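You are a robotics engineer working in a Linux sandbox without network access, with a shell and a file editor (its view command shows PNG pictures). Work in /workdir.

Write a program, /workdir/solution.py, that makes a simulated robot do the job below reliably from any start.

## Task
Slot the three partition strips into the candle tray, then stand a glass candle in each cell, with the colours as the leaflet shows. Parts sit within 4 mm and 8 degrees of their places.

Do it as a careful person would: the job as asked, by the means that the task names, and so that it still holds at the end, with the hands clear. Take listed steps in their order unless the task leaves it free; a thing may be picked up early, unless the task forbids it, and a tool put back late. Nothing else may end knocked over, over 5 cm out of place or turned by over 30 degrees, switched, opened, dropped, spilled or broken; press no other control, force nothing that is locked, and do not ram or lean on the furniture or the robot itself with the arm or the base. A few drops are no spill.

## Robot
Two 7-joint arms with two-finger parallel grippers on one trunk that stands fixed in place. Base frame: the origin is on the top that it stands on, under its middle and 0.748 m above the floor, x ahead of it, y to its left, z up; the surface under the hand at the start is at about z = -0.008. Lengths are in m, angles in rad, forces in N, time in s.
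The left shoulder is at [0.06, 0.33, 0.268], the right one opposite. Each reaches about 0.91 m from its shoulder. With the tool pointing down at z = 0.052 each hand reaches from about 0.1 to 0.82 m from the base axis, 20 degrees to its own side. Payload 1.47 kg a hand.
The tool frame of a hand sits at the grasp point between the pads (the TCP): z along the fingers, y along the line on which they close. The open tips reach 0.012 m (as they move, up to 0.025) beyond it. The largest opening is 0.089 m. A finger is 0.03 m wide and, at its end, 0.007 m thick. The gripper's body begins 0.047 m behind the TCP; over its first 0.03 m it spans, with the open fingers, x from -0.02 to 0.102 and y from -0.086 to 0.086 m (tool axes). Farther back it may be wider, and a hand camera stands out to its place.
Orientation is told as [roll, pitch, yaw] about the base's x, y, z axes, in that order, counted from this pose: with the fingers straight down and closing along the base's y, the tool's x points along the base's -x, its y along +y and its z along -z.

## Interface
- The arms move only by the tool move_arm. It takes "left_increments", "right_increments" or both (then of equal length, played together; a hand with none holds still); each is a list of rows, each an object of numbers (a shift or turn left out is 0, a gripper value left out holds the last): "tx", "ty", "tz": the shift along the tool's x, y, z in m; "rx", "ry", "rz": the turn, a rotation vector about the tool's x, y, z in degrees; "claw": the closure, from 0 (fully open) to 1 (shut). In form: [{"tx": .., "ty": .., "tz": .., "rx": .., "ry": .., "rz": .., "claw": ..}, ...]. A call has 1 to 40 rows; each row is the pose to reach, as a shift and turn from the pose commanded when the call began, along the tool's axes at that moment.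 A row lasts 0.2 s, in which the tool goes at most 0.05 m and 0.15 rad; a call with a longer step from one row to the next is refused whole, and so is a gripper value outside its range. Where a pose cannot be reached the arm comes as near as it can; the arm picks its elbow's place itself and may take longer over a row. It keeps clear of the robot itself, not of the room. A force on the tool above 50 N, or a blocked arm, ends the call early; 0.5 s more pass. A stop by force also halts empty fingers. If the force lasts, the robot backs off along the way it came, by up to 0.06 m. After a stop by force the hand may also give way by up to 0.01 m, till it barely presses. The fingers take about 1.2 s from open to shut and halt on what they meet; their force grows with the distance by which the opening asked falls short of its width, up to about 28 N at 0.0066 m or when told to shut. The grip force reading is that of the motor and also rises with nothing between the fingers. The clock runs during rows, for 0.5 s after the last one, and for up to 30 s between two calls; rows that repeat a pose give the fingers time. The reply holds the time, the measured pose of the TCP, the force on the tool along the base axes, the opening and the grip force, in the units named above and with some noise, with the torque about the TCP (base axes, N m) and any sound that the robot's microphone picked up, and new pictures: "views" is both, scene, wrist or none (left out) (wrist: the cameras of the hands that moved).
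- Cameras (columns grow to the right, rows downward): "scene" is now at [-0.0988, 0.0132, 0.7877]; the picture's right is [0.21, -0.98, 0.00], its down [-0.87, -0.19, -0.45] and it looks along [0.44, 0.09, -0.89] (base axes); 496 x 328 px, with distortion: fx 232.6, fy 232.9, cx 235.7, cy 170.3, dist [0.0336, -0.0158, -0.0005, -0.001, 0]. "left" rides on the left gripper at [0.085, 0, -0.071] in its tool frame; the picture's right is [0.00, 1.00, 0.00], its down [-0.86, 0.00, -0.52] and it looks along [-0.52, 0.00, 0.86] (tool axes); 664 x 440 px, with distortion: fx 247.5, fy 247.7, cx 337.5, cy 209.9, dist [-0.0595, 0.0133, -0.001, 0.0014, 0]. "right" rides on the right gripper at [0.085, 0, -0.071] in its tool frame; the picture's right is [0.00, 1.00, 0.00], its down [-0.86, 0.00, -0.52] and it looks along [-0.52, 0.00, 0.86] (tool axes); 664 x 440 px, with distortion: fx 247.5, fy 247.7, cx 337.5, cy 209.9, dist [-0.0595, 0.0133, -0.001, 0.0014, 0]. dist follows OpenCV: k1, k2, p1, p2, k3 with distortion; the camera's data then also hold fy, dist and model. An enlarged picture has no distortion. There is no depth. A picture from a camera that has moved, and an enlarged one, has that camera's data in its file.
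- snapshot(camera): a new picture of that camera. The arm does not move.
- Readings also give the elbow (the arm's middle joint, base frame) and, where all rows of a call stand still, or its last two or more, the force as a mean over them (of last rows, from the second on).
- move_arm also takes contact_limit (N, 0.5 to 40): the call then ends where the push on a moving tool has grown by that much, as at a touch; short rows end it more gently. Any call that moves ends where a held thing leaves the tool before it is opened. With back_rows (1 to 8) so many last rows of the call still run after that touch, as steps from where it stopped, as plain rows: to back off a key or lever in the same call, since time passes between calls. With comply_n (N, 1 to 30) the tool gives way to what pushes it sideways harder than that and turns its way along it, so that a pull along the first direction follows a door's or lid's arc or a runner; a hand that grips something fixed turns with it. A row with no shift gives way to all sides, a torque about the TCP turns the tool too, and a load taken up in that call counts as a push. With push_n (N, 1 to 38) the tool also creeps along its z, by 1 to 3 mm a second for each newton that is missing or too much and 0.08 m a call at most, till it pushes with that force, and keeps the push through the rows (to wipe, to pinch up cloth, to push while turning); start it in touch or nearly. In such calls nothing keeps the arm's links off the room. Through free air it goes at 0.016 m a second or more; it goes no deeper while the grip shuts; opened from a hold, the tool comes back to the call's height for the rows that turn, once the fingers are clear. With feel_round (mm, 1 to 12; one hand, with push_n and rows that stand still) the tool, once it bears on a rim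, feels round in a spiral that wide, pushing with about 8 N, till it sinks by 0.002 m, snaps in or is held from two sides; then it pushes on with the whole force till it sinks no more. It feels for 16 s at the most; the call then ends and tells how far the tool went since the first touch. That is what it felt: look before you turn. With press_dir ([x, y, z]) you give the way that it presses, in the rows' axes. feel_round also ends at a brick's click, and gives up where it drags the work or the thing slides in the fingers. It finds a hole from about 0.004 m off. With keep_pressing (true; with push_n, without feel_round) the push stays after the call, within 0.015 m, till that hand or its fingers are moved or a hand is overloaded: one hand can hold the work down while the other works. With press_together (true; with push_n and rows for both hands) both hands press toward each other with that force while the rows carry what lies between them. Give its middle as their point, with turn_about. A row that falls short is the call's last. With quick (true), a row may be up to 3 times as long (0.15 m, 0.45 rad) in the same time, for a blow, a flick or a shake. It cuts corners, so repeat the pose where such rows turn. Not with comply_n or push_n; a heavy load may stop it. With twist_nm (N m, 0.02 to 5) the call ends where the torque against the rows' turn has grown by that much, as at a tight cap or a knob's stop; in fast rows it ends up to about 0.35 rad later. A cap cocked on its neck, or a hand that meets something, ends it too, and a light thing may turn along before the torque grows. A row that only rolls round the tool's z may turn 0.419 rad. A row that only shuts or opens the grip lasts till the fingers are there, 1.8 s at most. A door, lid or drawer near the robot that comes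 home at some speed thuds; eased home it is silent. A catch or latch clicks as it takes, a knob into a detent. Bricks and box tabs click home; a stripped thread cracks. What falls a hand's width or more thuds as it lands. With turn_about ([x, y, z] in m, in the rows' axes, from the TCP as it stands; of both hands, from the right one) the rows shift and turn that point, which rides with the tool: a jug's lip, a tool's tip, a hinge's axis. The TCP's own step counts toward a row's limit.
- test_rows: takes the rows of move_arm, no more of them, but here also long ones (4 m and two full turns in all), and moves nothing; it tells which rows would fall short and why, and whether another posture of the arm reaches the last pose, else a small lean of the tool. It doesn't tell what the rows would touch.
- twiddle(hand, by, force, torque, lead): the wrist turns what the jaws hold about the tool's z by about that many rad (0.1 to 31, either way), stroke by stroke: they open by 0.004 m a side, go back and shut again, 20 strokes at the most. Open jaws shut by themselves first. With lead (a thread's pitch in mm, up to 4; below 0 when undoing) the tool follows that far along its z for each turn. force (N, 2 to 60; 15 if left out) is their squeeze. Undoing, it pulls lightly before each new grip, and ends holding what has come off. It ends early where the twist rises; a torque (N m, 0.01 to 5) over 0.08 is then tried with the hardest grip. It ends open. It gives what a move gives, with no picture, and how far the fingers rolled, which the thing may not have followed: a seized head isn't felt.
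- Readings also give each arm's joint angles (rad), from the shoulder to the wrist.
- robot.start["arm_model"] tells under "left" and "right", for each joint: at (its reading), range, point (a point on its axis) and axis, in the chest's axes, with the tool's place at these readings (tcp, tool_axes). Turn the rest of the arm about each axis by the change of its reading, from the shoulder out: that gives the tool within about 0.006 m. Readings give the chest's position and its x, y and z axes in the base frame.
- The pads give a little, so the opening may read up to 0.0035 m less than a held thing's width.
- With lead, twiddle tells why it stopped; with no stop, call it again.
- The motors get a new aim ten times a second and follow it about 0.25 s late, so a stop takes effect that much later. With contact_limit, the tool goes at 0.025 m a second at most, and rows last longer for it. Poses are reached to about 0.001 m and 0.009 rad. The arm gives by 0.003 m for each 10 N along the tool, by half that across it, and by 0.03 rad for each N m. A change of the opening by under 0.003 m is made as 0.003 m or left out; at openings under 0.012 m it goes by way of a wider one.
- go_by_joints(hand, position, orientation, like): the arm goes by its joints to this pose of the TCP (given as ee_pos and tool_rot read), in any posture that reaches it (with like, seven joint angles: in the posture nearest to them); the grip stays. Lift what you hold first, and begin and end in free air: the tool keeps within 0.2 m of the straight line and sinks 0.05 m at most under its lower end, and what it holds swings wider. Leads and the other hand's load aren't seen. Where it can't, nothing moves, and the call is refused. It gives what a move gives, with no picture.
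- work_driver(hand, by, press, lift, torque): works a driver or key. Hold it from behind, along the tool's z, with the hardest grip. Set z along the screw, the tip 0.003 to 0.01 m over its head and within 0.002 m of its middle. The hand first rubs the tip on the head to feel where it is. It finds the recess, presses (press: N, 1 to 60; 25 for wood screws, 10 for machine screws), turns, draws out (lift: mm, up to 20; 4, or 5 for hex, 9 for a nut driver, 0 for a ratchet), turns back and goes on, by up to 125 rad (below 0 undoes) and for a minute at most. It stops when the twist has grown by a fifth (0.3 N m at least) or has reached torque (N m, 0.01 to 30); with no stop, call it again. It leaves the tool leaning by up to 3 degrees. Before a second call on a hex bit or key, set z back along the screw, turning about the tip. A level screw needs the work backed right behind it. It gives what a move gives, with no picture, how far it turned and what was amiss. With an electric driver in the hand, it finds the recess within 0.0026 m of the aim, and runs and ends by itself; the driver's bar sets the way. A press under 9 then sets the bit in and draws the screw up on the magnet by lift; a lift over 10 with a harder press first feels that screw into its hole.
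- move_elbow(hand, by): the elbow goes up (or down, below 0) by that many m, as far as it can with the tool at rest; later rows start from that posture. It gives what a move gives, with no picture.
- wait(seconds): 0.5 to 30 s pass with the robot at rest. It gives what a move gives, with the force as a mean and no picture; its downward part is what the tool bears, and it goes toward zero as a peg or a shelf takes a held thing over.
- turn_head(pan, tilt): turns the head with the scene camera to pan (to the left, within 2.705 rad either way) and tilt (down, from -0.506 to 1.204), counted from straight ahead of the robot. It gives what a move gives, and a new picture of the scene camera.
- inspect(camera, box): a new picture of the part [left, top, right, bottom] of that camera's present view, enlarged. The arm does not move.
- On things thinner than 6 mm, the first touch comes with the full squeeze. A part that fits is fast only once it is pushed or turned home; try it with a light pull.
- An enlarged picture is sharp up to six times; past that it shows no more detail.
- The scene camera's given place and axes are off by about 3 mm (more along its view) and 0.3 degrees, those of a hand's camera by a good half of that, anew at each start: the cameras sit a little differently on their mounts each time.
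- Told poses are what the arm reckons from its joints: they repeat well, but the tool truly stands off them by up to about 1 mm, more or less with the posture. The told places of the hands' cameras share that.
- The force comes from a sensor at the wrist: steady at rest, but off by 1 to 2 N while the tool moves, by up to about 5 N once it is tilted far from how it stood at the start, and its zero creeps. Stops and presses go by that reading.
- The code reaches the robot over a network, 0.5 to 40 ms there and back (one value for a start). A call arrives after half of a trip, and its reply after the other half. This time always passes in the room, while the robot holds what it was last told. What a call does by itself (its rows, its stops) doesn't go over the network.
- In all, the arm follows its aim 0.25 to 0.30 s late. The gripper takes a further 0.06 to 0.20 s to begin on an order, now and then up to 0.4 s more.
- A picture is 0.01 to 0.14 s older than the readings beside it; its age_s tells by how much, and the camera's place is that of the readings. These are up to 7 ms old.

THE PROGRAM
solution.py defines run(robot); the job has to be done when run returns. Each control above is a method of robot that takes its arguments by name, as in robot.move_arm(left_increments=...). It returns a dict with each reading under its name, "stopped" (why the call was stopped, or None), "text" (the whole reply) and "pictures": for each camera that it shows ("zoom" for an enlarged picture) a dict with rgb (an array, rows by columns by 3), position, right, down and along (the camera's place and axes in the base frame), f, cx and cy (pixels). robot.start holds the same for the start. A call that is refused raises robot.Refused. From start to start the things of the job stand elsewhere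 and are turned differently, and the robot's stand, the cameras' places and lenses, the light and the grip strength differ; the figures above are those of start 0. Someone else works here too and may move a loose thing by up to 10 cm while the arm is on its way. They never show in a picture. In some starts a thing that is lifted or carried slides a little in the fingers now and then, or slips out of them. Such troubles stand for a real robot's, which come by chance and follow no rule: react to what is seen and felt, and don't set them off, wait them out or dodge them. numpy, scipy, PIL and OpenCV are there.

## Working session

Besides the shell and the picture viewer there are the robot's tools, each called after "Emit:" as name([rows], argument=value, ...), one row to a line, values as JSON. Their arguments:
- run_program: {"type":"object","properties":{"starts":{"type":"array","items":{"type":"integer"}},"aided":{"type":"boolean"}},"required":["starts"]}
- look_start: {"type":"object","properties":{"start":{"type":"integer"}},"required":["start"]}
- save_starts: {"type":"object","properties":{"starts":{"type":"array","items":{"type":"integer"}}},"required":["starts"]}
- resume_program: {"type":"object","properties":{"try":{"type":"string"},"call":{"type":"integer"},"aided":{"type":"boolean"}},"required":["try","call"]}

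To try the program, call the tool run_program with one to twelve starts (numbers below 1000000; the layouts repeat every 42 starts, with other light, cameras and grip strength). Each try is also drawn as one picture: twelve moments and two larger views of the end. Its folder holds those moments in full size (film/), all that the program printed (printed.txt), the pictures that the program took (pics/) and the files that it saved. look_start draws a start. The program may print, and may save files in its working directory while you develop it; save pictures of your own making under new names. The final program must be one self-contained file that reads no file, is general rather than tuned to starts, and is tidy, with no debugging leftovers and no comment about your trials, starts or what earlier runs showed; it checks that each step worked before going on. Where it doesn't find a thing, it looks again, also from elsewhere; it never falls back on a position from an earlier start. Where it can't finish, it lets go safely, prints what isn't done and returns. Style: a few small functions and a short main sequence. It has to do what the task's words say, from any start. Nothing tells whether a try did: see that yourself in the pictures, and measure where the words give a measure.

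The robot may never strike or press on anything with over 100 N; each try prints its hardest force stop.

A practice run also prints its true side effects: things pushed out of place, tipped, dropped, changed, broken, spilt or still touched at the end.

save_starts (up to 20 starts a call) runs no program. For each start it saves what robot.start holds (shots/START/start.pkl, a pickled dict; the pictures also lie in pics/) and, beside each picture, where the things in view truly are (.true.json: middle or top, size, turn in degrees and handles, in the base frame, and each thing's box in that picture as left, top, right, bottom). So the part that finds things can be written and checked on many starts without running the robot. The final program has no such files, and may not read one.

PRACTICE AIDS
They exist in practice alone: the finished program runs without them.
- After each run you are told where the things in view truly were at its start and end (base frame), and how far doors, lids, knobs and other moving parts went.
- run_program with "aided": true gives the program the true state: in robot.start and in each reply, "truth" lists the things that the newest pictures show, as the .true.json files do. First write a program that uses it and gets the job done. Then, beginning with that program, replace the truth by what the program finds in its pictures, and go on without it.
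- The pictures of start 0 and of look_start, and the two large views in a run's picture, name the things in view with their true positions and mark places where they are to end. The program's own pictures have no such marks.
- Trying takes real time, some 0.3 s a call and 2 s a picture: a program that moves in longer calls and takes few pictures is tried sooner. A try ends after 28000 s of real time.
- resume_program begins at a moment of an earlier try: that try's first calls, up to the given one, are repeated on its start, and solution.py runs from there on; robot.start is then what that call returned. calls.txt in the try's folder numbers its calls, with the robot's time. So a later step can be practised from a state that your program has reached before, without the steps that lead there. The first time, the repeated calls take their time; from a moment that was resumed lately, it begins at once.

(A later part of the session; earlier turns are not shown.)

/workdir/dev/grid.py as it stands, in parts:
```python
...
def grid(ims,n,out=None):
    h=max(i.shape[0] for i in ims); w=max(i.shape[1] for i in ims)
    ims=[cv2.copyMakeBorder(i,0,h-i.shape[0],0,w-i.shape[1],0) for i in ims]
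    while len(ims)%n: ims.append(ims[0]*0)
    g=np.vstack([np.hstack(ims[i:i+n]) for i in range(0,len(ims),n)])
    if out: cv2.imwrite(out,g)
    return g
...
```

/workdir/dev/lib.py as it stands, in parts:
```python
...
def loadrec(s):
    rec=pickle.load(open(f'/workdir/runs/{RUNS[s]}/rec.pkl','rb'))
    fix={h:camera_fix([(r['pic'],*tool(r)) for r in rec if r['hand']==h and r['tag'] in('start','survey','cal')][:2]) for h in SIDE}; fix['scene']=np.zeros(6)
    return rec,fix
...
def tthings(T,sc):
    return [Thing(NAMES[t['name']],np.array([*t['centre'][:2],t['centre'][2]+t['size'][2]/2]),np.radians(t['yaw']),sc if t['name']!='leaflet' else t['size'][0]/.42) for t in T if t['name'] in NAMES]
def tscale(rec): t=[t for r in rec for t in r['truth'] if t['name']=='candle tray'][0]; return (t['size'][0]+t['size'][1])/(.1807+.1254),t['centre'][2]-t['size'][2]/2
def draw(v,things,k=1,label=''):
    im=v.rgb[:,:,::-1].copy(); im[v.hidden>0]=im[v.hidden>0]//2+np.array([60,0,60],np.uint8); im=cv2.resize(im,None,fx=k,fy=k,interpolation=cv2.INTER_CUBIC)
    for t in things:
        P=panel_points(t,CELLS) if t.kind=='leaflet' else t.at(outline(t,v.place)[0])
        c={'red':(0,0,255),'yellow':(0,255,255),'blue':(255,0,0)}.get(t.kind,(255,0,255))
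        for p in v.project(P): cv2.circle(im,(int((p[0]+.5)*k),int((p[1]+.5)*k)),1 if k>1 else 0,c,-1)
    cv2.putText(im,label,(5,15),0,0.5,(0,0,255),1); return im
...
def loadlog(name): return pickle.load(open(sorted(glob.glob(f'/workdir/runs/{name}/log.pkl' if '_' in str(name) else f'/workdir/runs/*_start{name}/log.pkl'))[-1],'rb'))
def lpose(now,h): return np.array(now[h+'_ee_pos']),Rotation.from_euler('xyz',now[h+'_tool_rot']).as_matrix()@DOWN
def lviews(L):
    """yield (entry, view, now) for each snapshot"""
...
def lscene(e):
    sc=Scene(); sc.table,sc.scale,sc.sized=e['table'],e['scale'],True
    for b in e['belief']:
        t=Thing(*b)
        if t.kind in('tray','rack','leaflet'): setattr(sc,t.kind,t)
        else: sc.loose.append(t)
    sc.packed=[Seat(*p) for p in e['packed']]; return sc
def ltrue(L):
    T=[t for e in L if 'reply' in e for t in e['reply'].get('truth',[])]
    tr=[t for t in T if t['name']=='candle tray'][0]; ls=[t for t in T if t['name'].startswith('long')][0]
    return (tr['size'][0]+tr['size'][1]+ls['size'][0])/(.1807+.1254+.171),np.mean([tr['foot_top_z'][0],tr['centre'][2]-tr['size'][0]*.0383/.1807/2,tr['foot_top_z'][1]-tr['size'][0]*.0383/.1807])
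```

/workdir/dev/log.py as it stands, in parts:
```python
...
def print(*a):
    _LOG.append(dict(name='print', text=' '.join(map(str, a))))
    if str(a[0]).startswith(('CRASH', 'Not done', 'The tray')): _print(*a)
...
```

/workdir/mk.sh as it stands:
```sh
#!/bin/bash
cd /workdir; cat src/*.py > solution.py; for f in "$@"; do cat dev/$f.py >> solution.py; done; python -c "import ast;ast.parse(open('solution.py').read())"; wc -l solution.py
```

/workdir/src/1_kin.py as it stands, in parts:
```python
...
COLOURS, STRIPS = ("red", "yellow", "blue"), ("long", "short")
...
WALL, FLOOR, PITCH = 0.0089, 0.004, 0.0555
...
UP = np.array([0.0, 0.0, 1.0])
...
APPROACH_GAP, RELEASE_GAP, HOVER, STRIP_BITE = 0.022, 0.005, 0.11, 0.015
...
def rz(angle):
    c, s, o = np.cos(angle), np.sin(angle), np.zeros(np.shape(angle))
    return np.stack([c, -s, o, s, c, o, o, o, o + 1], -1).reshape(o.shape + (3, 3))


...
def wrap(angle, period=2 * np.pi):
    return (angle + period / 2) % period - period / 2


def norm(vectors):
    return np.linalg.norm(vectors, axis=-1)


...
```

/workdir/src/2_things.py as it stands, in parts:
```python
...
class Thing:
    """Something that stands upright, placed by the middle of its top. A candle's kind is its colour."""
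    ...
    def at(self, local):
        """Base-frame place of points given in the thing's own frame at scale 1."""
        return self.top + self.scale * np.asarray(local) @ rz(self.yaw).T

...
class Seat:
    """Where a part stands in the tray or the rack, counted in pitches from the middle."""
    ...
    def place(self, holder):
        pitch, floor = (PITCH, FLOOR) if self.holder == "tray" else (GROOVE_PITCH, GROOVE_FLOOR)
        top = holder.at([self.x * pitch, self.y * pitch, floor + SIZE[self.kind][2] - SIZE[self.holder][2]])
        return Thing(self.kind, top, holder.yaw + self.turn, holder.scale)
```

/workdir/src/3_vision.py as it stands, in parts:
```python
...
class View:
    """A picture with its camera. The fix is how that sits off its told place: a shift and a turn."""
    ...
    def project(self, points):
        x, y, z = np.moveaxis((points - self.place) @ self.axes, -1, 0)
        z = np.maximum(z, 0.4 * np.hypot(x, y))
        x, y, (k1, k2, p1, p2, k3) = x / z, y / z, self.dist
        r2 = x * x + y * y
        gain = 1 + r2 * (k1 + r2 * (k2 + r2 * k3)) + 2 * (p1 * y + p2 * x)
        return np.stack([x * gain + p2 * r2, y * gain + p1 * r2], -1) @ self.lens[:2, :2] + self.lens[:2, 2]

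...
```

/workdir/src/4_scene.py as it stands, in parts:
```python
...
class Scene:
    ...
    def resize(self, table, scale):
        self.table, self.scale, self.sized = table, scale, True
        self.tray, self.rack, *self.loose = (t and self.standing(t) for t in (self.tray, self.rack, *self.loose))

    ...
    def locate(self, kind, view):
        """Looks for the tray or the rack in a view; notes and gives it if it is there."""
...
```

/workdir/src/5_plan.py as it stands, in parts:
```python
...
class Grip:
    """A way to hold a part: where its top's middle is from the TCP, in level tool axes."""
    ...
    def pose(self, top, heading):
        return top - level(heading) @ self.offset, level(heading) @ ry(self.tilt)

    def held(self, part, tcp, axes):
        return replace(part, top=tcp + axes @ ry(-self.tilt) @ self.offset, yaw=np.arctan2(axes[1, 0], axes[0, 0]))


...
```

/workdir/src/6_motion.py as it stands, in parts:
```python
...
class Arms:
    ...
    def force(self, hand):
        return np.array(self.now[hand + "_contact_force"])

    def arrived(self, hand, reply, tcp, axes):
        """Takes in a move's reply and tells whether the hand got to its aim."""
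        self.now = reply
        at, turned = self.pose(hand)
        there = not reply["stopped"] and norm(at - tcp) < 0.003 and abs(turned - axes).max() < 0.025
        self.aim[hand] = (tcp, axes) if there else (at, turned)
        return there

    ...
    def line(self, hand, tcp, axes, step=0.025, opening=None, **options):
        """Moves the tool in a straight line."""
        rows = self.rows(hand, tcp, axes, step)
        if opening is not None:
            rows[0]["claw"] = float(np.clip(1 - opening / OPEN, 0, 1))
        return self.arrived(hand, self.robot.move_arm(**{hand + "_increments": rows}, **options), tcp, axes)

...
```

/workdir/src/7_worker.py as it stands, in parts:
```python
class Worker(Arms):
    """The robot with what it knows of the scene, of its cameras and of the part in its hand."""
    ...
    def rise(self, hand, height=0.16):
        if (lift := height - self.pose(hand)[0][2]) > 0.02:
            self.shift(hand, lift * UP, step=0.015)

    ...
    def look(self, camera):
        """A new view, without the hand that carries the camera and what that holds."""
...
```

```bash
cd /workdir && cat > dev/t6.py <<'E'
exec(open('dev/lib.py').read())
ims=[]
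for s in sys.argv[1:]:
    L=loadlog(s); sc,table=ltrue(L); print(s)
    for e,v,now in lviews(L):
        if e['stack'][:2]==['place','approach'] and e['part'][0] in STRIPS:
            h=e['args']['camera']; tcp,ax=lpose(now,h)
            if tcp[2]>.14: continue
            S=lscene(e); TT=tthings(e['reply']['truth'],sc); T=[t for t in TT if t.kind=='tray'][0]; H=Grip(*e['grip']).held(Thing(*e['part']),tcp,ax); P=min([t for t in TT if t.kind==H.kind],key=H.apart)
            R=rz(H.yaw); spot=min([Seat(H.kind,'tray',x,0,np.pi/2*(x!=0)).place(S.tray) for x in (-.5,0,.5)],key=H.apart)
            print(e['n'],h[0],H.kind,'tray err',((S.tray.top-T.top)@R*1000)[:2],'%.1f'%np.degrees(wrap(S.tray.yaw-T.yaw,np.pi)),'inhand',((P.top-H.top)@R*1000)[:2],'arm',((H.top-spot.top)@R*1000)[:2],'%.1f'%np.degrees(wrap(H.yaw-spot.yaw,np.pi)),'lean',(ax[:,2]@R)[:2]*57,'true',((P.top-min([Seat(H.kind,'tray',x,0).place(T) for x in (-.5,0,.5)],key=H.apart).top)@R*1000)[:2])
            ims.append(draw(View(e['reply']['pictures'][h],e['fix'][h]),[S.tray,H],1,str(e['n'])))
grid(ims[:6],3,'view/a.png')
E
python dev/t6.py 3 0 1 7 8 16; python dev/rep.py -v 3 | awk '$1>=57 && $1<=84' | grep -v shift | cut -c1-150
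```

```text
3
42 r long tray err [0.43 0.3 ] -0.1 inhand [-0.41  0.26] arm [-0.09  0.44] 0.2 lean [-0.11  0.23] true [-0.07  1.  ]
59 r short tray err [-0.02  0.81] -0.1 inhand [0.09 0.11] arm [-0.3  -0.18] -0.0 lean [0. 0.] true [-0.25  0.8 ]
104 r short tray err [0.81 0.79] -0.1 inhand [0.16 0.11] arm [-0.2  -0.09] -0.0 lean [ 0.23 -0.  ] true [0.74 0.88]
125 r short tray err [0.69 0.24] -0.1 inhand [-0.61 -0.13] arm [0.04 0.15] 0.2 lean [ 0.11 -0.06] true [0.18 0.19]
170 r short tray err [0.57 1.01] 0.1 inhand [-1.22  0.25] arm [-0.18 -0.08] -0.1 lean [ 0.   -0.23] true [-0.89  1.12]
215 r short tray err [0.1  0.09] -0.3 inhand [-0.39  0.33] arm [ 0.33 -0.17] -0.1 lean [-0.23  0.23] true [0.18 0.19]
0
42 r long tray err [0.71 0.49] 0.4 inhand [0.31 0.  ] arm [-0.07 -0.19] 0.0 lean [ 0.11 -0.11] true [0.95 0.3 ]
59 r short tray err [ 0.24 -0.72] 0.4 inhand [0.55 0.62] arm [-0.22 -0.25] 0.0 lean [-0.   -0.17] true [ 0.73 -0.35]
80 r short tray err [-0.45 -0.58] 0.4 inhand [-0.31  0.62] arm [0.24 0.31] 0.1 lean [0.   0.11] true [-0.73  0.36]
1
48 l long tray err [ 1.02 -0.19] 0.1 inhand [-0.85  0.05] arm [-0.17  0.14] -0.1 lean [0.   0.11] true [0. 0.]
79 r short tray err [-0.43 -0.  ] 0.1 inhand [-0.04 -0.49] arm [-0.28 -0.27] 0.0 lean [14.16 -0.11] true [-0.71 -0.65]
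130 r short tray err [-0.72  0.14] 0.1 inhand [ 0.68 -0.35] arm [ 0.11 -0.28] -0.0 lean [13.99 -0.23] true [ 0.05 -0.6 ]
7
59 r long tray err [1.08 0.72] -0.4 inhand [-0.31 -0.01] arm [0.09 0.41] -0.2 lean [27.48  0.  ] true [0.86 1.12]
81 r short tray err [1.08 0.97] -0.1 inhand [-0.55  0.39] arm [-0.53  0.42] 0.1 lean [-14.16   0.11] true [-0.05  1.87]
105 r short tray err [0.71 0.81] -0.0 inhand [-0.55 -0.6 ] arm [-0.35  0.01] -0.1 lean [-13.99  -0.  ] true [-0.19  0.11]
8
58 l long tray err [ 0.59 -0.26] 0.2 inhand [-0.61  0.04] arm [0.03 0.22] -0.1 lean [0.11 0.11] true [0. 0.]
75 l short tray err [0.27 0.54] 0.1 inhand [ 0.59 -0.95] arm [-0.25  0.39] 0.1 lean [-0.06  0.  ] true [ 0.55 -0.11]
96 l short tray err [-0.17  1.03] 0.2 inhand [ 0.   -1.03] arm [-0.48  0.02] -0.0 lean [-0.11  0.17] true [-0.55  0.11]
16
59 r long tray err [-0.2   0.25] 0.3 inhand [1.31 0.63] arm [-0.3   0.28] -0.3 lean [-0.    0.17] true [0.81 1.16]
78 r short tray err [-0.31  0.71] 0.0 inhand [ 1.43 -1.35] arm [ 0.45 -0.34] 0.1 lean [ 0.17 -0.11] true [ 1.57 -1.04]
101 r short tray err [ 0.17 -0.1 ] 0.0 inhand [ 1.93 -0.69] arm [ 0.79 -0.46] -0.2 lean [0.11 0.17] true [ 2.9  -1.22]
   57 73.8 1 snapshot place/approach/look r [0.2626, -0.008, 0.1787] [0.1, 0.1, 0.0] 0.0027
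   58 75.5 1 move_arm place/approach/line r [0.2629, -0.0071, 0.1152] [0.0, -0.1, 0.0] 0.0027
   59 75.5 1 snapshot place/approach/look r [0.2629, -0.0071, 0.1152] [0.0, -0.1, 0.0] 0.0027
   60 79.2 1 move_arm place/lower/line r [0.2637, -0.0063, 0.0846] [-0.3, -0.5, 1.1] 0.0027
   60 >> caught [0. 0.] 0.016040172425338423
   62 81.1 1 move_arm place/lower/line r [0.2648, -0.0078, 0.089] [0.0, -0.2, 0.0] 0.0027
   63 82.6 1 move_arm place/lower/line r [0.2646, -0.0079, 0.0843] [-0.4, 0.0, 0.9] 0.0027
   63 >> caught [0.0015 0.    ] 0.015740172425338428
   65 84.4 1 move_arm place/lower/line r [0.2617, -0.0064, 0.0881] [-0.1, -0.2, -0.1] 0.0027
   66 85.9 1 move_arm place/lower/line r [0.2616, -0.0065, 0.0838] [0.1, -0.1, 0.1] 0.0027
   66 >> caught [-0.0015  0.    ] 0.015240172425338427
   68 87.7 1 move_arm place/lower/line r [0.2659, -0.0075, 0.0884] [-0.2, 0.0, -0.1] 0.0027
   69 88.9 1 move_arm place/lower/line r [0.2659, -0.0073, 0.0855] [0.0, 0.0, 0.2] 0.0027
   69 >> caught [0.003 0.   ] 0.016940172425338434
   71 90.8 1 move_arm place/lower/line r [0.2603, -0.0072, 0.0897] [-0.1, 0.1, -0.1] 0.0027
   72 92.2 1 move_arm place/lower/line r [0.2604, -0.0057, 0.0855] [0.3, -0.4, 0.7] 0.0027
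   72 >> caught [-0.003  0.   ] 0.016940172425338434
   74 94.0 1 move_arm place/lower/line r [0.2627, -0.0096, 0.0891] [-0.2, 0.0, -0.1] 0.0027
   75 95.6 1 move_arm place/lower/line r [0.2633, -0.0087, 0.0839] [-0.2, -0.3, 0.9] 0.0027
   75 >> caught [0.     0.0015] 0.01534017242533843
   77 97.4 1 move_arm place/lower/line r [0.2629, -0.0059, 0.0873] [0.0, -0.3, 0.1] 0.0027
   78 98.8 1 move_arm place/lower/line r [0.2629, -0.0056, 0.0839] [0.2, 0.1, 0.0] 0.0027
   78 >> caught [ 0.     -0.0015] 0.01534017242533843
   80 100.6 1 move_arm place/lower/line r [0.2683, -0.0078, 0.0879] [-0.1, 0.0, 0.1] 0.0027
   81 102.2 1 move_arm place/lower/line r [0.2684, -0.0066, 0.0838] [-0.5, -0.2, 1.2] 0.0027
   81 >> caught [0.0045 0.    ] 0.015240172425338427
   83 104.0 1 move_arm place/lower/line r [0.2578, -0.0077, 0.0881] [0.1, 0.0, -0.1] 0.0027
   84 105.4 1 move_arm place/lower/line r [0.2582, -0.0077, 0.085] [-0.2, -0.2, 0.7] 0.0027
   84 >> caught [-0.0045  0.    ] 0.016440172425338434
   84 >> Trying again: short strip at (-0.5, 0) it doesn't go in
```

View /workdir/view/a.png

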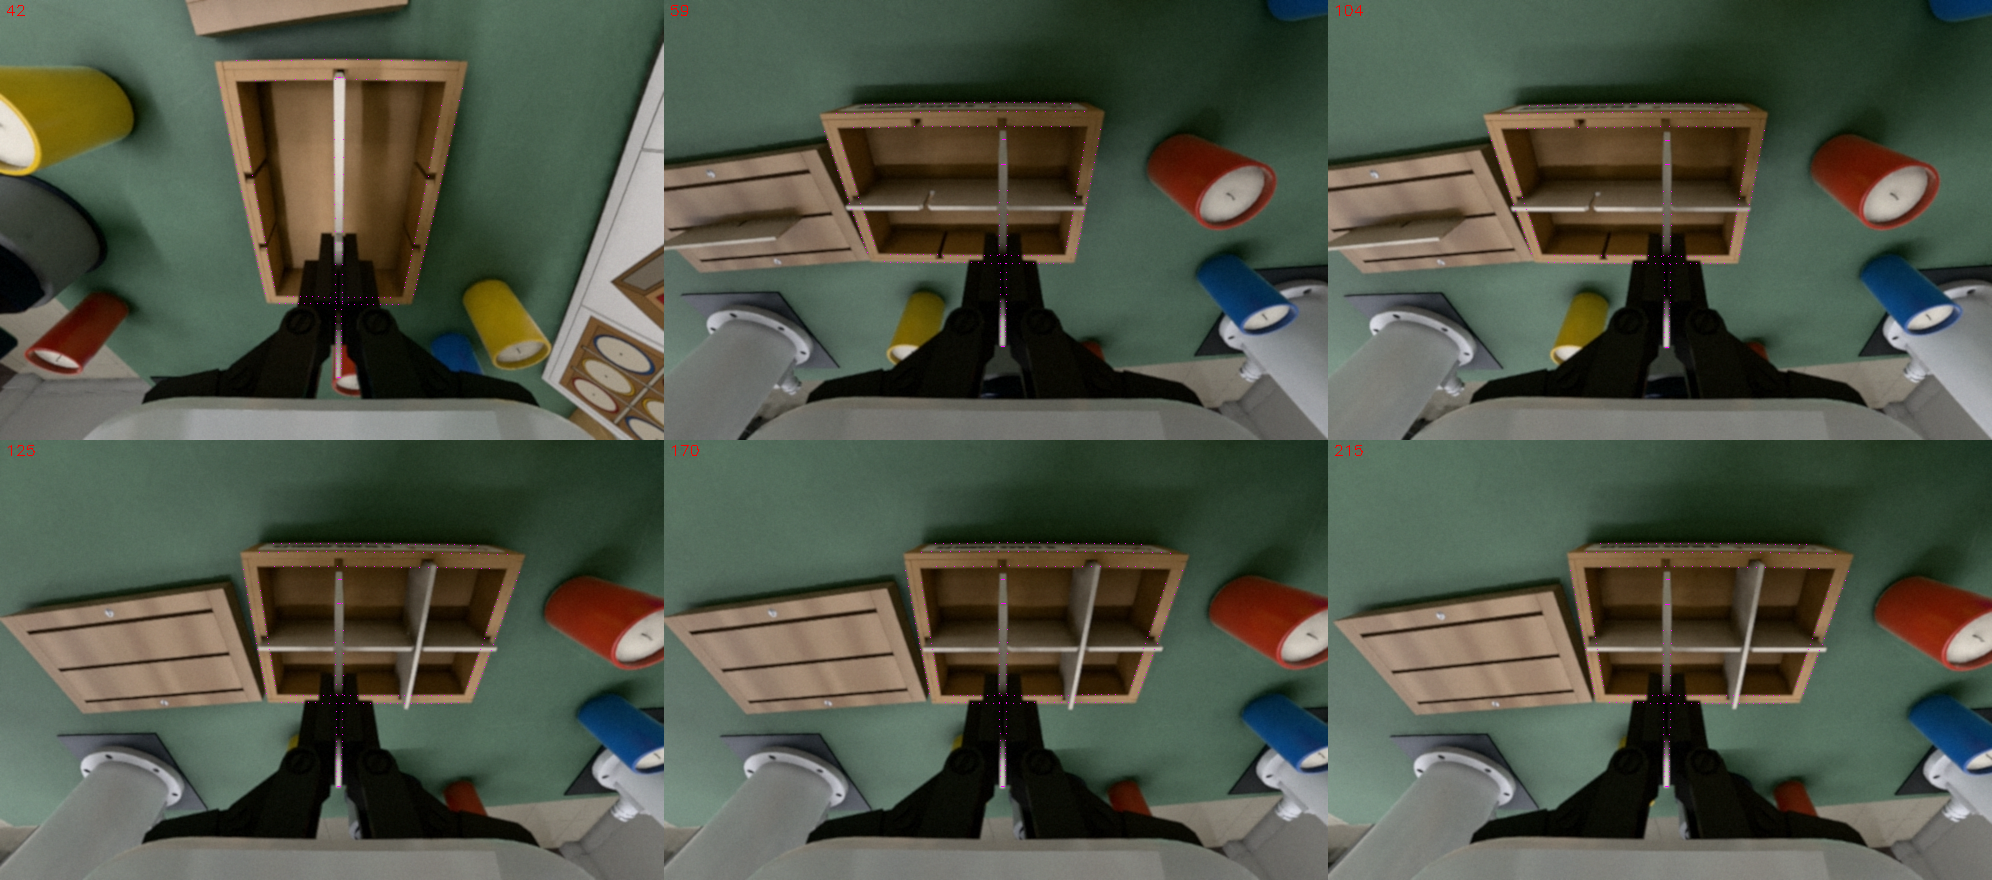

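```bash
cd /workdir && python - <<'E'
exec(open('dev/lib.py').read())
ims=[]
for s in (3,0,8):
    rec,fix=loadrec(s); sc,table=tscale(rec)
    for r in rec:
        if r['tag'] in('0 zoom','1 zoom'):
            v=View(r['pic'],fix[r['hand']]); T=[t for t in tthings(r['truth'],sc) if t.kind=='tray'][0]
            G=T.at([(x*PITCH/2,y*.056,-.003) for x in(1,-1) for y in (1,-1)]); G=G[np.argsort(norm(G-v.place))[:2]]
            for p in v.project(G):
                ims.append(cv2.resize(cv2.getRectSubPix(np.ascontiguousarray(v.rgb[:,:,::-1]),(64,64),tuple(map(float,p))),None,fx=4,fy=4,interpolation=cv2.INTER_CUBIC))
    print(v.rgb.shape)
grid(ims,6,'view/a.png')
E
ls view runs/00[2456]*/pics | head -60
```

```text
(441, 664, 3)
(441, 664, 3)
(441, 664, 3)
runs/002_start1/pics:
000_left.json
000_left.png
000_right.json
000_right.png
000_scene.json
000_scene.png

runs/004_start0/pics:
000_left.json
000_left.png
000_right.json
000_right.png
000_scene.json
000_scene.png
001_right.json
001_right.png
002_left.json
002_left.png
003_zoom.json
003_zoom.png
004_left.json
004_left.png
006_left.json
006_left.png
008_left.json
008_left.png
009_left.json
009_left.png
009_scene.json
009_scene.png
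010_zoom.json
010_zoom.png
011_left.json
011_left.png
012_left.json
012_left.png

runs/005_start0/pics:
000_left.json
000_left.png
000_right.json
000_right.png
000_scene.json
000_scene.png
001_right.json
001_right.png
002_left.json
002_left.png
003_zoom.json
003_zoom.png
004_zoom.json
004_zoom.png
005_zoom.json
005_zoom.png
006_left.json
006_left.png
009_zoom.json
009_zoom.png
010_left.json
```

View /workdir/view/a.png

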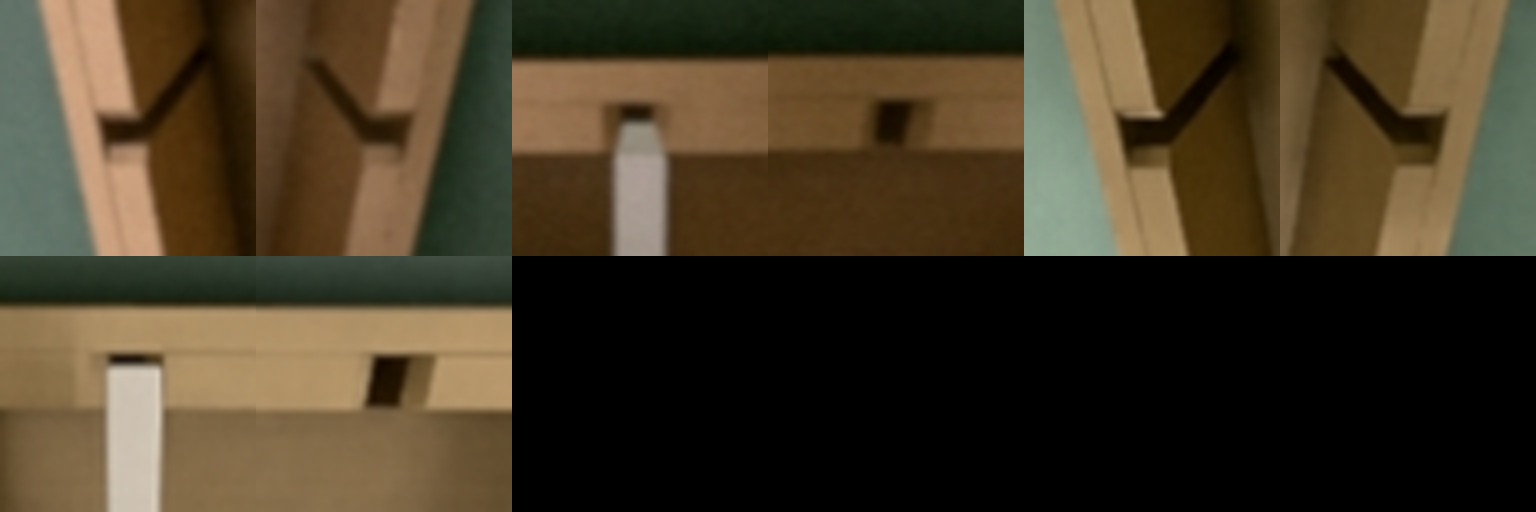

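```bash
cd /workdir && cat > dev/mkres.py <<'E'
exec(open('dev/lib.py').read())
import base64
L=loadlog(sys.argv[1]); e=[e for e in L if e.get('n')==int(sys.argv[2])+1][0]; e={k:v for k,v in e.items() if k!='reply'}
open('dev/res.py','w').write('''
import pickle,base64
def restore(robot):
    e=pickle.loads(base64.b64decode(%r)); w=Worker(robot); sc=w.scene; w.fix=e['fix']
    sc.table,sc.scale,sc.sized=e['table'],e['scale'],True; sc.colours=['yellow','red','blue','yellow','blue','red']
    for b in e['belief']:
        t=Thing(*b)
        if t.kind in('tray','rack','leaflet'): setattr(sc,t.kind,t)
        else: sc.loose.append(t)
    sc.packed=[Seat(*p) for p in e['packed']]
    if e['grip']: w.grip,w.part=Grip(*e['grip']),Thing(*e['part'])
    return w
'''%base64.b64encode(pickle.dumps(e)))
E
python dev/mkres.py 012_start3 59
cat > dev/x1.py <<'E'
def run(robot):
    np.set_printoptions(precision=1,suppress=True)
    w=restore(robot); h=w.grip.hand; seat=Seat('short','tray',-.5,0,np.pi/2); sc=w.scene; out=[]
    hd=w.grip.held(w.part,*w.pose(h)).yaw
    for m in 'ABCDE':
        for off in [(0,0),(0,1),(0,-2),(0.7,1.5),(2.5,-.5)]:
            w.rise(h,.18); old=sc.tray; sc.locate('tray',w.look(h)); sp=seat.place(sc.tray); moved=(sc.tray.top-old.top)[:2]*1000
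            tcp,ax=w.grip.pose(sp.top+STRIP_BITE*UP,hd+wrap(sp.yaw-hd,np.pi)); aim=tcp+ax@[*off,0]*.001
            w.line(h,aim+.032*UP,ax); t0=w.now['clock']; k=1
            if m=='A': w.line(h,aim+.004*UP,ax,step=.0015,contact_limit=16)
            if m=='B':
                for k in range(1,6):
                    if w.line(h,np.r_[w.aim[h][0][:2],aim[2]+.004],ax,step=.0015,contact_limit=6): break
            if m=='C': w.line(h,aim+.004*UP,ax,step=.0015,contact_limit=10,comply_n=1.5)
            if m=='D':
                if not w.line(h,aim+.004*UP,ax,step=.0015,contact_limit=3):
                    w.arrived(h,robot.move_arm(**{h+'_increments':[{'tz':0.}]*3},push_n=8,feel_round=4),tcp+1,ax)
            if m=='E':
                if not w.line(h,aim+.004*UP,ax,step=.0015,contact_limit=3):
                    w.arrived(h,robot.move_arm(**{h+'_increments':[{'tz':0.}]*10},push_n=8,comply_n=1),tcp+1,ax)
            ex=[l for l in w.now['text'].split('\n') if not l.startswith(('left','right','clock','chest','head','stopped'))]
            out.append(f"{m} {off} prevmove {moved} end {(w.pose(h)[0]-tcp)@ax*1000} k{k} t {w.now['clock']-t0:.1f} F {w.force(h)@ax} M {np.array(w.now[h+'_moment'])@ax*1000} {(w.now['stopped'] or '')[30:70]} {ex}")
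    open('out.txt','w').write('\n'.join(out))
E
./mk.sh res x1
```

```text
1140 solution.py
```

Emit:
resume_program(try="012_start3", call=58, aided=true)

```text
start 3: the program ran to its end; ended at 352 s after 120 calls; force stops 0; side effects: cross strip is still touched; picture: runs/013_start3/film.png
truly, at the start (base frame, m): candle tray middle [0.265, 0.018, 0.016], turned -94.0 degrees; long partition strip middle [0.285, 0.217, 0.025], turned -88.0 degrees; short partition strip middle [0.21, 0.214, 0.025], turned -88.0 degrees; short partition strip middle [0.247, 0.216, 0.025], turned -88.0 degrees; glass candle middle [0.005, -0.101, 0.03], turned -3.0 degrees; glass candle middle [0.401, -0.105, 0.03], turned 113.0 degrees; glass candle middle [0.146, -0.226, 0.03], turned 81.0 degrees; glass candle middle [0.381, -0.19, 0.03], turned 41.0 degrees; glass candle middle [0.114, 0.091, 0.03], turned -108.0 degrees; glass candle middle [0.27, -0.144, 0.03], turned -165.0 degrees; leaflet middle [0.584, -0.045, 0.14], turned -79.0 degrees
truly, at the end (base frame, m): candle tray middle [0.273, 0.007, 0.015], turned -92.0 degrees; long partition strip middle [0.274, 0.007, 0.023], turned -92.0 degrees; short partition strip middle [0.278, -0.019, 0.046], turned 178.0 degrees; short partition strip middle [0.247, 0.216, 0.025], turned -88.0 degrees; glass candle middle [0.005, -0.101, 0.03], turned -3.0 degrees; glass candle middle [0.401, -0.105, 0.03], turned 113.0 degrees; glass candle middle [0.146, -0.226, 0.03], turned 81.0 degrees; glass candle middle [0.381, -0.19, 0.03], turned 41.0 degrees; glass candle middle [0.114, 0.091, 0.03], turned -108.0 degrees; glass candle middle [0.27, -0.144, 0.03], turned -165.0 degrees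; leaflet middle [0.584, -0.045, 0.14], turned -79.0 degrees
```

```bash
cd /workdir && cat $(ls -dt runs/*/ | head -1)out.txt | cut -c1-330
```

```text
A (0, 0) prevmove [ 0.1 -0.1] end [  1.3  -0.4 -15.9] k1 t 4.0 F [-0.9  0.9 -3. ] M [-32.2 112.5  40. ] : the force on the tool changed by as mu []
A (0, 1) prevmove [0.3 0.3] end [-0.8  1.4 -3.1] k1 t 4.6 F [ 0.1 -0.  -0.1] M [10.  -0.7  0. ]  []
A (0, -2) prevmove [ 0.2 -0.9] end [ -0.4  -2.4 -15.9] k1 t 3.8 F [ 0.1  0.3 -0.3] M [ -2.1 -29.9 -20. ] : the force on the tool changed by as mu []
A (0.7, 1.5) prevmove [0.5 1.3] end [ 0.1  1.2 -8. ] k1 t 4.6 F [-2.5  1.6 -7.7] M [-36.3 323.5 100. ]  []
A (2.5, -0.5) prevmove [ 0.6 -2.1] end [  3.   -1.5 -25.6] k1 t 2.6 F [-0.1  0.4 -1. ] M [-10.    0.6   0. ] : the force on the tool changed by as mu []
B (0, 0) prevmove [0.2 0. ] end [ 2.1 -2.2 -5.1] k5 t 9.8 F [-1.2  1.7 -8.5] M [-32.2 292.5  40. ]  []
B (0, 1) prevmove [2.5 1.2] end [ 0.4  0.6 -5.6] k1 t 4.6 F [-0.1  0.6 -2.6] M [ 49.5 167.5  20. ]  []
B (0, -2) prevmove [-0.9 -0.1] end [ 0.5 -2.1 -5.1] k4 t 8.3 F [ 0.   0.6 -2.6] M [ 16.9 119.2  30. ]  []
B (0.7, 1.5) prevmove [-0.4  1.6] end [  0.3   2.  -27.1] k5 t 6.7 F [-0.1  0.4 -1. ] M [ -1.2 -20.    0. ]  the force on the tool changed by as muc []
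B (2.5, -0.5) prevmove [0.8 0.8] end [ 3.1 -0.4 -5.7] k1 t 4.5 F [-0.3  0.9 -3.5] M [-14.2 101.   40. ]  []
C (0, 0) prevmove [ 0.  -0.1] end [-0.3  0.3 -5.2] k1 t 4.5 F [-0.1 -0.1 -2.5] M [ 17.  119.2   0. ]  []
C (0, 1) prevmove [-0.6 -0.6] end [-0.4  1.3 -5.5] k1 t 4.5 F [ 0.6 -0.  -1.5] M [ 24.7  88.8 -10. ]  []
C (0, -2) prevmove [-1.1 -0.6] end [ -0.1  -1.4 -26. ] k1 t 2.1 F [ 0.1  0.4 -1. ] M [ 28.9 -21.6  10. ]  the force on the tool changed by as muc []
C (0.7, 1.5) prevmove [0.2 0.2] end [ 0.9  1.2 -5.5] k1 t 4.6 F [ 0.7 -0.  -2.3] M [ 25.9 108.8   0. ]  []
C (2.5, -0.5) prevmove [-0.4 -0.6] end [  3.   -0.8 -25.7] k1 t 2.2 F [ 0.   0.5 -1.1] M [  9.4 -10.5   0. ]  the force on the tool changed by as muc []
D (0, 0) prevmove [0.3 0.1] end [-0.  -0.9 -2.7] k1 t 21.6 F [-4.2 -0.2 -9.2] M [  6.2 -70.4  50. ]  ['the right tool went since the first touch: [-0.0008, 0.0002, -0.0024]']
D (0, 1) prevmove [ 4.9 -0.9] end [-3.8  8.3 -2.3] k1 t 21.7 F [ 1.9  1.2 -8. ] M [  13.2 -120.9   10. ]  ['the right tool went since the first touch: [-0.0044, -0.0076, -0.0021]']
D (0, -2) prevmove [-2.2 -9.7] end [-1.1 -0.7 -3.8] k1 t 6.0 F [ 0.2  0.2 -1. ] M [  9.  -20.4   0. ]  it sank and bears again, or is held fro ['the right tool went since the first touch: [-0.0012, -0.0017, -0.0209]']
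D (0.7, 1.5) prevmove [0.3 0.5] end [-1.  -1.1 -1.8] k1 t 21.8 F [-1.6  2.8 -7.8] M [-45.7  92.3  20. ]  ['the right tool went since the first touch: [-0.0028, 0.0017, -0.0025]']
D (2.5, -0.5) prevmove [3.  1.2] end [ 3.4 -0.1 -4.5] k1 t 4.5 F [ 0.2  0.2 -1. ] M [ -1.4 -30.    0. ]  it sank and bears again, or is held fro ['the right tool went since the first touch: [0.0003, -0.0005, -0.0195]']
E (0, 0) prevmove [0.3 0.7] end [-0.6  0.2 -3.5] k1 t 4.5 F [-1.3  1.9 -8.2] M [-54.4 -97.7   0. ]  []
E (0, 1) prevmove [ 0.  -0.1] end [-0.   1.2 -4. ] k1 t 4.5 F [0.  0.1 0. ] M [30.  -1.3 10. ]  []
E (0, -2) prevmove [ 0.1 -0.3] end [  0.8  -2.3 -25.6] k1 t 4.3 F [-0.4 -0.4 -7.7] M [ 17.9 -50.8   0. ]  []
E (0.7, 1.5) prevmove [ 0.3 -0. ] end [ 1.9  1.3 -4. ] k1 t 7.2 F [-0.5 -0.4 -8. ] M [ 17.5 -60.8  10. ]  []
E (2.5, -0.5) prevmove [-0.2 -2.9] end [ 2.7  0.3 -4.4] k1 t 4.3 F [-1.1  1.1 -5.2] M [ -54.8 -107.7    0. ]  []
```

```bash
cd /workdir && cat > dev/x1.py <<'E'
def run(robot):
    np.set_printoptions(precision=1,suppress=True)
    w=restore(robot); h=w.grip.hand; seat=Seat('short','tray',-.5,0,np.pi/2); sc=w.scene; out=[]
    hd=w.grip.held(w.part,*w.pose(h)).yaw; ims=[]
    for off in [(0,0,0),(0,1,0),(0,.5,.6),(0,.5,-.6)]:
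        w.rise(h,.18); old=sc.tray; sc.locate('tray',w.look(h)); sp=seat.place(sc.tray); moved=(sc.tray.top-old.top)[:2]*1000
        tcp,ax=w.grip.pose(sp.top+STRIP_BITE*UP,hd+wrap(sp.yaw-hd,np.pi)+np.radians(off[2])); aim=tcp+ax@[*off[:2],0]*.001
        w.line(h,aim+.032*UP,ax); out.append(f'{off} moved {moved}')
        for z in [27,23,19,17,15.5,14,12,9,5]:
            ok=w.line(h,aim+z*.001*UP,ax,step=.001,contact_limit=12,views='wrist' if z in(27,14,9,5) else 'none')
            T=[(t['name'][:5],t['tilt'],t['foot_top_z']) for t in w.now['truth'] if 'ca' not in t['name'][5:] and norm(t['centre']-tcp)<.09] if z in(27,14,9,5) else ''
            out.append(f"  {(w.pose(h)[0]-tcp)@ax*1000} r {Rotation.from_matrix(ax.T@w.pose(h)[1]).as_rotvec(degrees=True)} F {w.force(h)@ax} M {(np.array(w.now[h+'_moment'])@ax*1000).round()} {T}")
            if z in(19,14,5) or w.now['stopped']: ims.append(cv2.resize(robot.inspect(camera=h,box=[260,40,420,280])['pictures']['zoom']['rgb'][:,:,::-1],(330,495)))
            if w.now['stopped']: break
    while len(ims)%6: ims.append(ims[0]*0)
    cv2.imwrite('z.png',np.vstack([np.hstack(ims[i:i+6]) for i in range(0,len(ims),6)]))
    open('out.txt','w').write('\n'.join(out))
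E
./mk.sh res x1
```

```text
1134 solution.py
```

Emit:
resume_program(try="012_start3", call=58, aided=true)

```text
start 3: the program ran to its end; ended at 146 s after 60 calls; force stops 0; side effects: cross strip is still touched; picture: runs/014_start3/film.png
truly, at the start (base frame, m): candle tray middle [0.265, 0.018, 0.016], turned -94.0 degrees; long partition strip middle [0.285, 0.217, 0.025], turned -88.0 degrees; short partition strip middle [0.21, 0.214, 0.025], turned -88.0 degrees; short partition strip middle [0.247, 0.216, 0.025], turned -88.0 degrees; glass candle middle [0.005, -0.101, 0.03], turned -3.0 degrees; glass candle middle [0.401, -0.105, 0.03], turned 113.0 degrees; glass candle middle [0.146, -0.226, 0.03], turned 81.0 degrees; glass candle middle [0.381, -0.19, 0.03], turned 41.0 degrees; glass candle middle [0.114, 0.091, 0.03], turned -108.0 degrees; glass candle middle [0.27, -0.144, 0.03], turned -165.0 degrees; leaflet middle [0.584, -0.045, 0.14], turned -79.0 degrees
truly, at the end (base frame, m): candle tray middle [0.265, 0.016, 0.015], turned -94.0 degrees; long partition strip middle [0.265, 0.015, 0.023], turned -94.0 degrees; short partition strip middle [0.266, -0.011, 0.045], turned 176.0 degrees; short partition strip middle [0.247, 0.216, 0.025], turned -88.0 degrees; glass candle middle [0.005, -0.101, 0.03], turned -3.0 degrees; glass candle middle [0.401, -0.105, 0.03], turned 113.0 degrees; glass candle middle [0.146, -0.226, 0.03], turned 81.0 degrees; glass candle middle [0.381, -0.19, 0.03], turned 41.0 degrees; glass candle middle [0.114, 0.091, 0.03], turned -108.0 degrees; glass candle middle [0.27, -0.144, 0.03], turned -165.0 degrees; leaflet middle [0.584, -0.045, 0.14], turned -79.0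 degrees
```

```bash
cd /workdir && d=$(ls -dt runs/*/ | head -1); cat ${d}out.txt | cut -c1-230; cp ${d}z.png view/a.png
```

```text
(0, 0, 0) moved [ 0.1 -0.1]
  [  0.4   0.5 -27.4] r [0.  0.  0.1] F [-0.1 -0.1 -0.1] M [  1.  20. -10.] [('candl', 0, [-0.002, 0.033]), ('long ', 0, [0.001, 0.045]), ('short', 0, [0.044, 0.087])]
  [  0.5  -0.  -22.8] r [0.  0.  0.1] F [-0.1  0.   0. ] M [11. 19.  0.] 
  [  0.3   0.1 -19.4] r [0.  0.  0.1] F [0.  0.2 0. ] M [41.  7.  0.] 
  [  0.3   0.2 -17.2] r [0.  0.  0.1] F [ 0.   0.  -0.1] M [10. -1.  0.] 
  [  0.6  -0.1 -16.4] r [-0.   0.2  0.1] F [-0.2  0.3 -2.1] M [ -3. 100.  10.] 
  [  0.9  -0.4 -16. ] r [0.1 0.3 0.2] F [-0.5  0.8 -4.2] M [ -6. 201.  40.] [('candl', 0, [-0.003, 0.033]), ('long ', 0, [0.001, 0.044]), ('short', 1, [0.032, 0.076])]
  [  0.8  -0.9 -15.4] r [0.1 0.5 0.1] F [ 0.2  1.8 -6.5] M [-63. 245. -10.] 
  [-0.3 -0.4 -9.2] r [ 0.4  0.1 -0.1] F [-1.1 -0.4 -6.8] M [ 42. 318. -30.] [('candl', 1, [-0.003, 0.036]), ('long ', 1, [0.003, 0.046]), ('short', 6, [0.021, 0.075])]
  [-1.4 -0.5 -5.2] r [0.2 0.1 0. ] F [-2.6  0.6 -7.6] M [ 21. 299.  10.] [('candl', 1, [-0.003, 0.035]), ('long ', 2, [0.002, 0.045]), ('short', 10, [0.014, 0.075])]
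(0, 1, 0) moved [ 1.3 -1.2]
  [  0.1   1.7 -27.2] r [-0.1 -0.2 -0.1] F [ 0.1 -0.2 -0.1] M [-21.  -9.   0.] [('candl', 0, [-0.002, 0.033]), ('long ', 0, [0.001, 0.045]), ('short', 10, [0.036, 0.097])]
  [  0.5   0.8 -23.1] r [-0.1 -0.2 -0.1] F [0. 0. 0.] M [ 11.   9. -10.] 
  [ -0.3   1.8 -18.6] r [-0.1 -0.2 -0.1] F [ 0.1 -0.   0.1] M [ -1. -10.   0.] 
  [ -0.2   1.6 -17.6] r [-0.1 -0.2 -0.1] F [-0.1  0.   0. ] M [ 1. 20.  0.] 
  [ -0.1   1.4 -15.4] r [-0.1 -0.2 -0.1] F [0.  0.1 0. ] M [20. -1.  0.] 
  [  0.    1.4 -14.3] r [-0.1 -0.2 -0.1] F [0.1 0.2 0. ] M [ 29. -12.   0.] [('candl', 0, [-0.002, 0.033]), ('long ', 0, [0.001, 0.045]), ('short', 10, [0.024, 0.084])]
  [ -0.2   1.3 -12. ] r [-0.1 -0.2 -0.1] F [0.  0.1 0.2] M [21. 19. 10.] 
  [-0.1  1.  -9.6] r [-0.1 -0.2 -0.1] F [-0.1  0.2  0. ] M [52. 26.  0.] [('candl', 0, [-0.002, 0.033]), ('long ', 0, [0.001, 0.045]), ('short', 10, [0.019, 0.079])]
  [ 0.3  0.8 -5.9] r [-0.1  0.1 -0.1] F [ 0.   0.3 -2.4] M [ 21. 159.  10.] [('candl', 0, [-0.002, 0.033]), ('long ', 0, [0.001, 0.044]), ('short', 10, [0.015, 0.076])]
(0, 0.5, 0.6) moved [-0.6 -0.5]
  [  0.3   0.9 -27. ] r [-0.2 -0.2  0. ] F [-0.1  0.   0.1] M [  2.  30. -10.] [('candl', 0, [-0.002, 0.033]), ('long ', 0, [0.001, 0.045]), ('short', 10, [0.036, 0.097])]
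  [  0.5   0.3 -23.4] r [-0.2 -0.2  0. ] F [0.  0.1 0.2] M [21.  9.  0.] 
  [  0.3   0.3 -19. ] r [-0.2 -0.2  0. ] F [0. 0. 0.] M [11.  9.  0.] 
  [  0.5   0.8 -16.9] r [-0.2 -0.2  0. ] F [-0.  -0.1  0.1] M [0. 0. 0.] 
  [  0.4   0.7 -16.2] r [-0.2 -0.2  0. ] F [0.  0.  0.1] M [11.  9.  0.] 
  [  0.3   0.6 -13.8] r [-0.2 -0.2  0. ] F [0.  0.  0.1] M [11.  9.  0.] [('candl', 0, [-0.002, 0.033]), ('long ', 0, [0.001, 0.045]), ('short', 10, [0.023, 0.084])]
  [  0.3   0.4 -11.6] r [-0.2 -0.2  0. ] F [-0.  -0.2  0.1] M [ -9.  11. -10.] 
  [ 0.2  0.7 -9.6] r [-0.2 -0.2  0. ] F [-0.1 -0.1  0. ] M [ 1. 20.  0.] [('candl', 0, [-0.002, 0.033]), ('long ', 0, [0.001, 0.045]), ('short', 10, [0.019, 0.08])]
  [-0.1  0.2 -5.7] r [-0.2 -0.   0. ] F [-0.7  0.5 -2.4] M [ 18. 129.  20.] [('candl', 0, [-0.003, 0.033]), ('long ', 0, [0.001, 0.044]), ('short', 10, [0.015, 0.076])]
(0, 0.5, -0.6) moved [-0.3 -0.9]
  [  0.    0.5 -26.8] r [-0.3  0.2 -0.3] F [ 0.1 -0.1  0. ] M [0. 0. 0.] [('candl', 0, [-0.002, 0.033]), ('long ', 0, [0.001, 0.045]), ('short', 10, [0.036, 0.097])]
  [  0.1   0.7 -23.1] r [-0.3  0.2 -0.3] F [ 0.1  0.1 -0.1] M [40. -3.  0.] 
  [  0.2   0.8 -19.6] r [-0.3  0.2 -0.3] F [-0.1  0.   0. ] M [21. 18.  0.] 
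  [  0.1   0.8 -17.6] r [-0.3  0.2 -0.3] F [ 0.1 -0.   0. ] M [21.  8.  0.] 
  [  0.    0.7 -15.3] r [-0.3  0.2 -0.3] F [-0.1  0.2 -0.1] M [51. 16.  0.] 
  [  0.1   0.8 -14.4] r [-0.3  0.2 -0.3] F [ 0.1 -0.  -0.1] M [  9. -11.   0.] [('candl', 0, [-0.002, 0.033]), ('long ', 0, [0.001, 0.045]), ('short', 10, [0.023, 0.085])]
  [ -0.1   0.9 -12.2] r [-0.3  0.2 -0.3] F [-0.1 -0.1 -0.1] M [ 1. 20.  0.] 
  [ 0.3  1.  -8.6] r [-0.3  0.2 -0.3] F [ 0.   0.  -0.1] M [21.  8.  0.] [('candl', 0, [-0.002, 0.033]), ('long ', 0, [0.001, 0.045]), ('short', 10, [0.018, 0.079])]
  [ 0.2  0.6 -5.9] r [-0.3  0.3 -0.3] F [-0.1 -0.1 -0.7] M [25. 68.  0.] [('candl', 0, [-0.002, 0.033]), ('long ', 0, [0.001, 0.045]), ('short', 10, [0.014, 0.076])]
```

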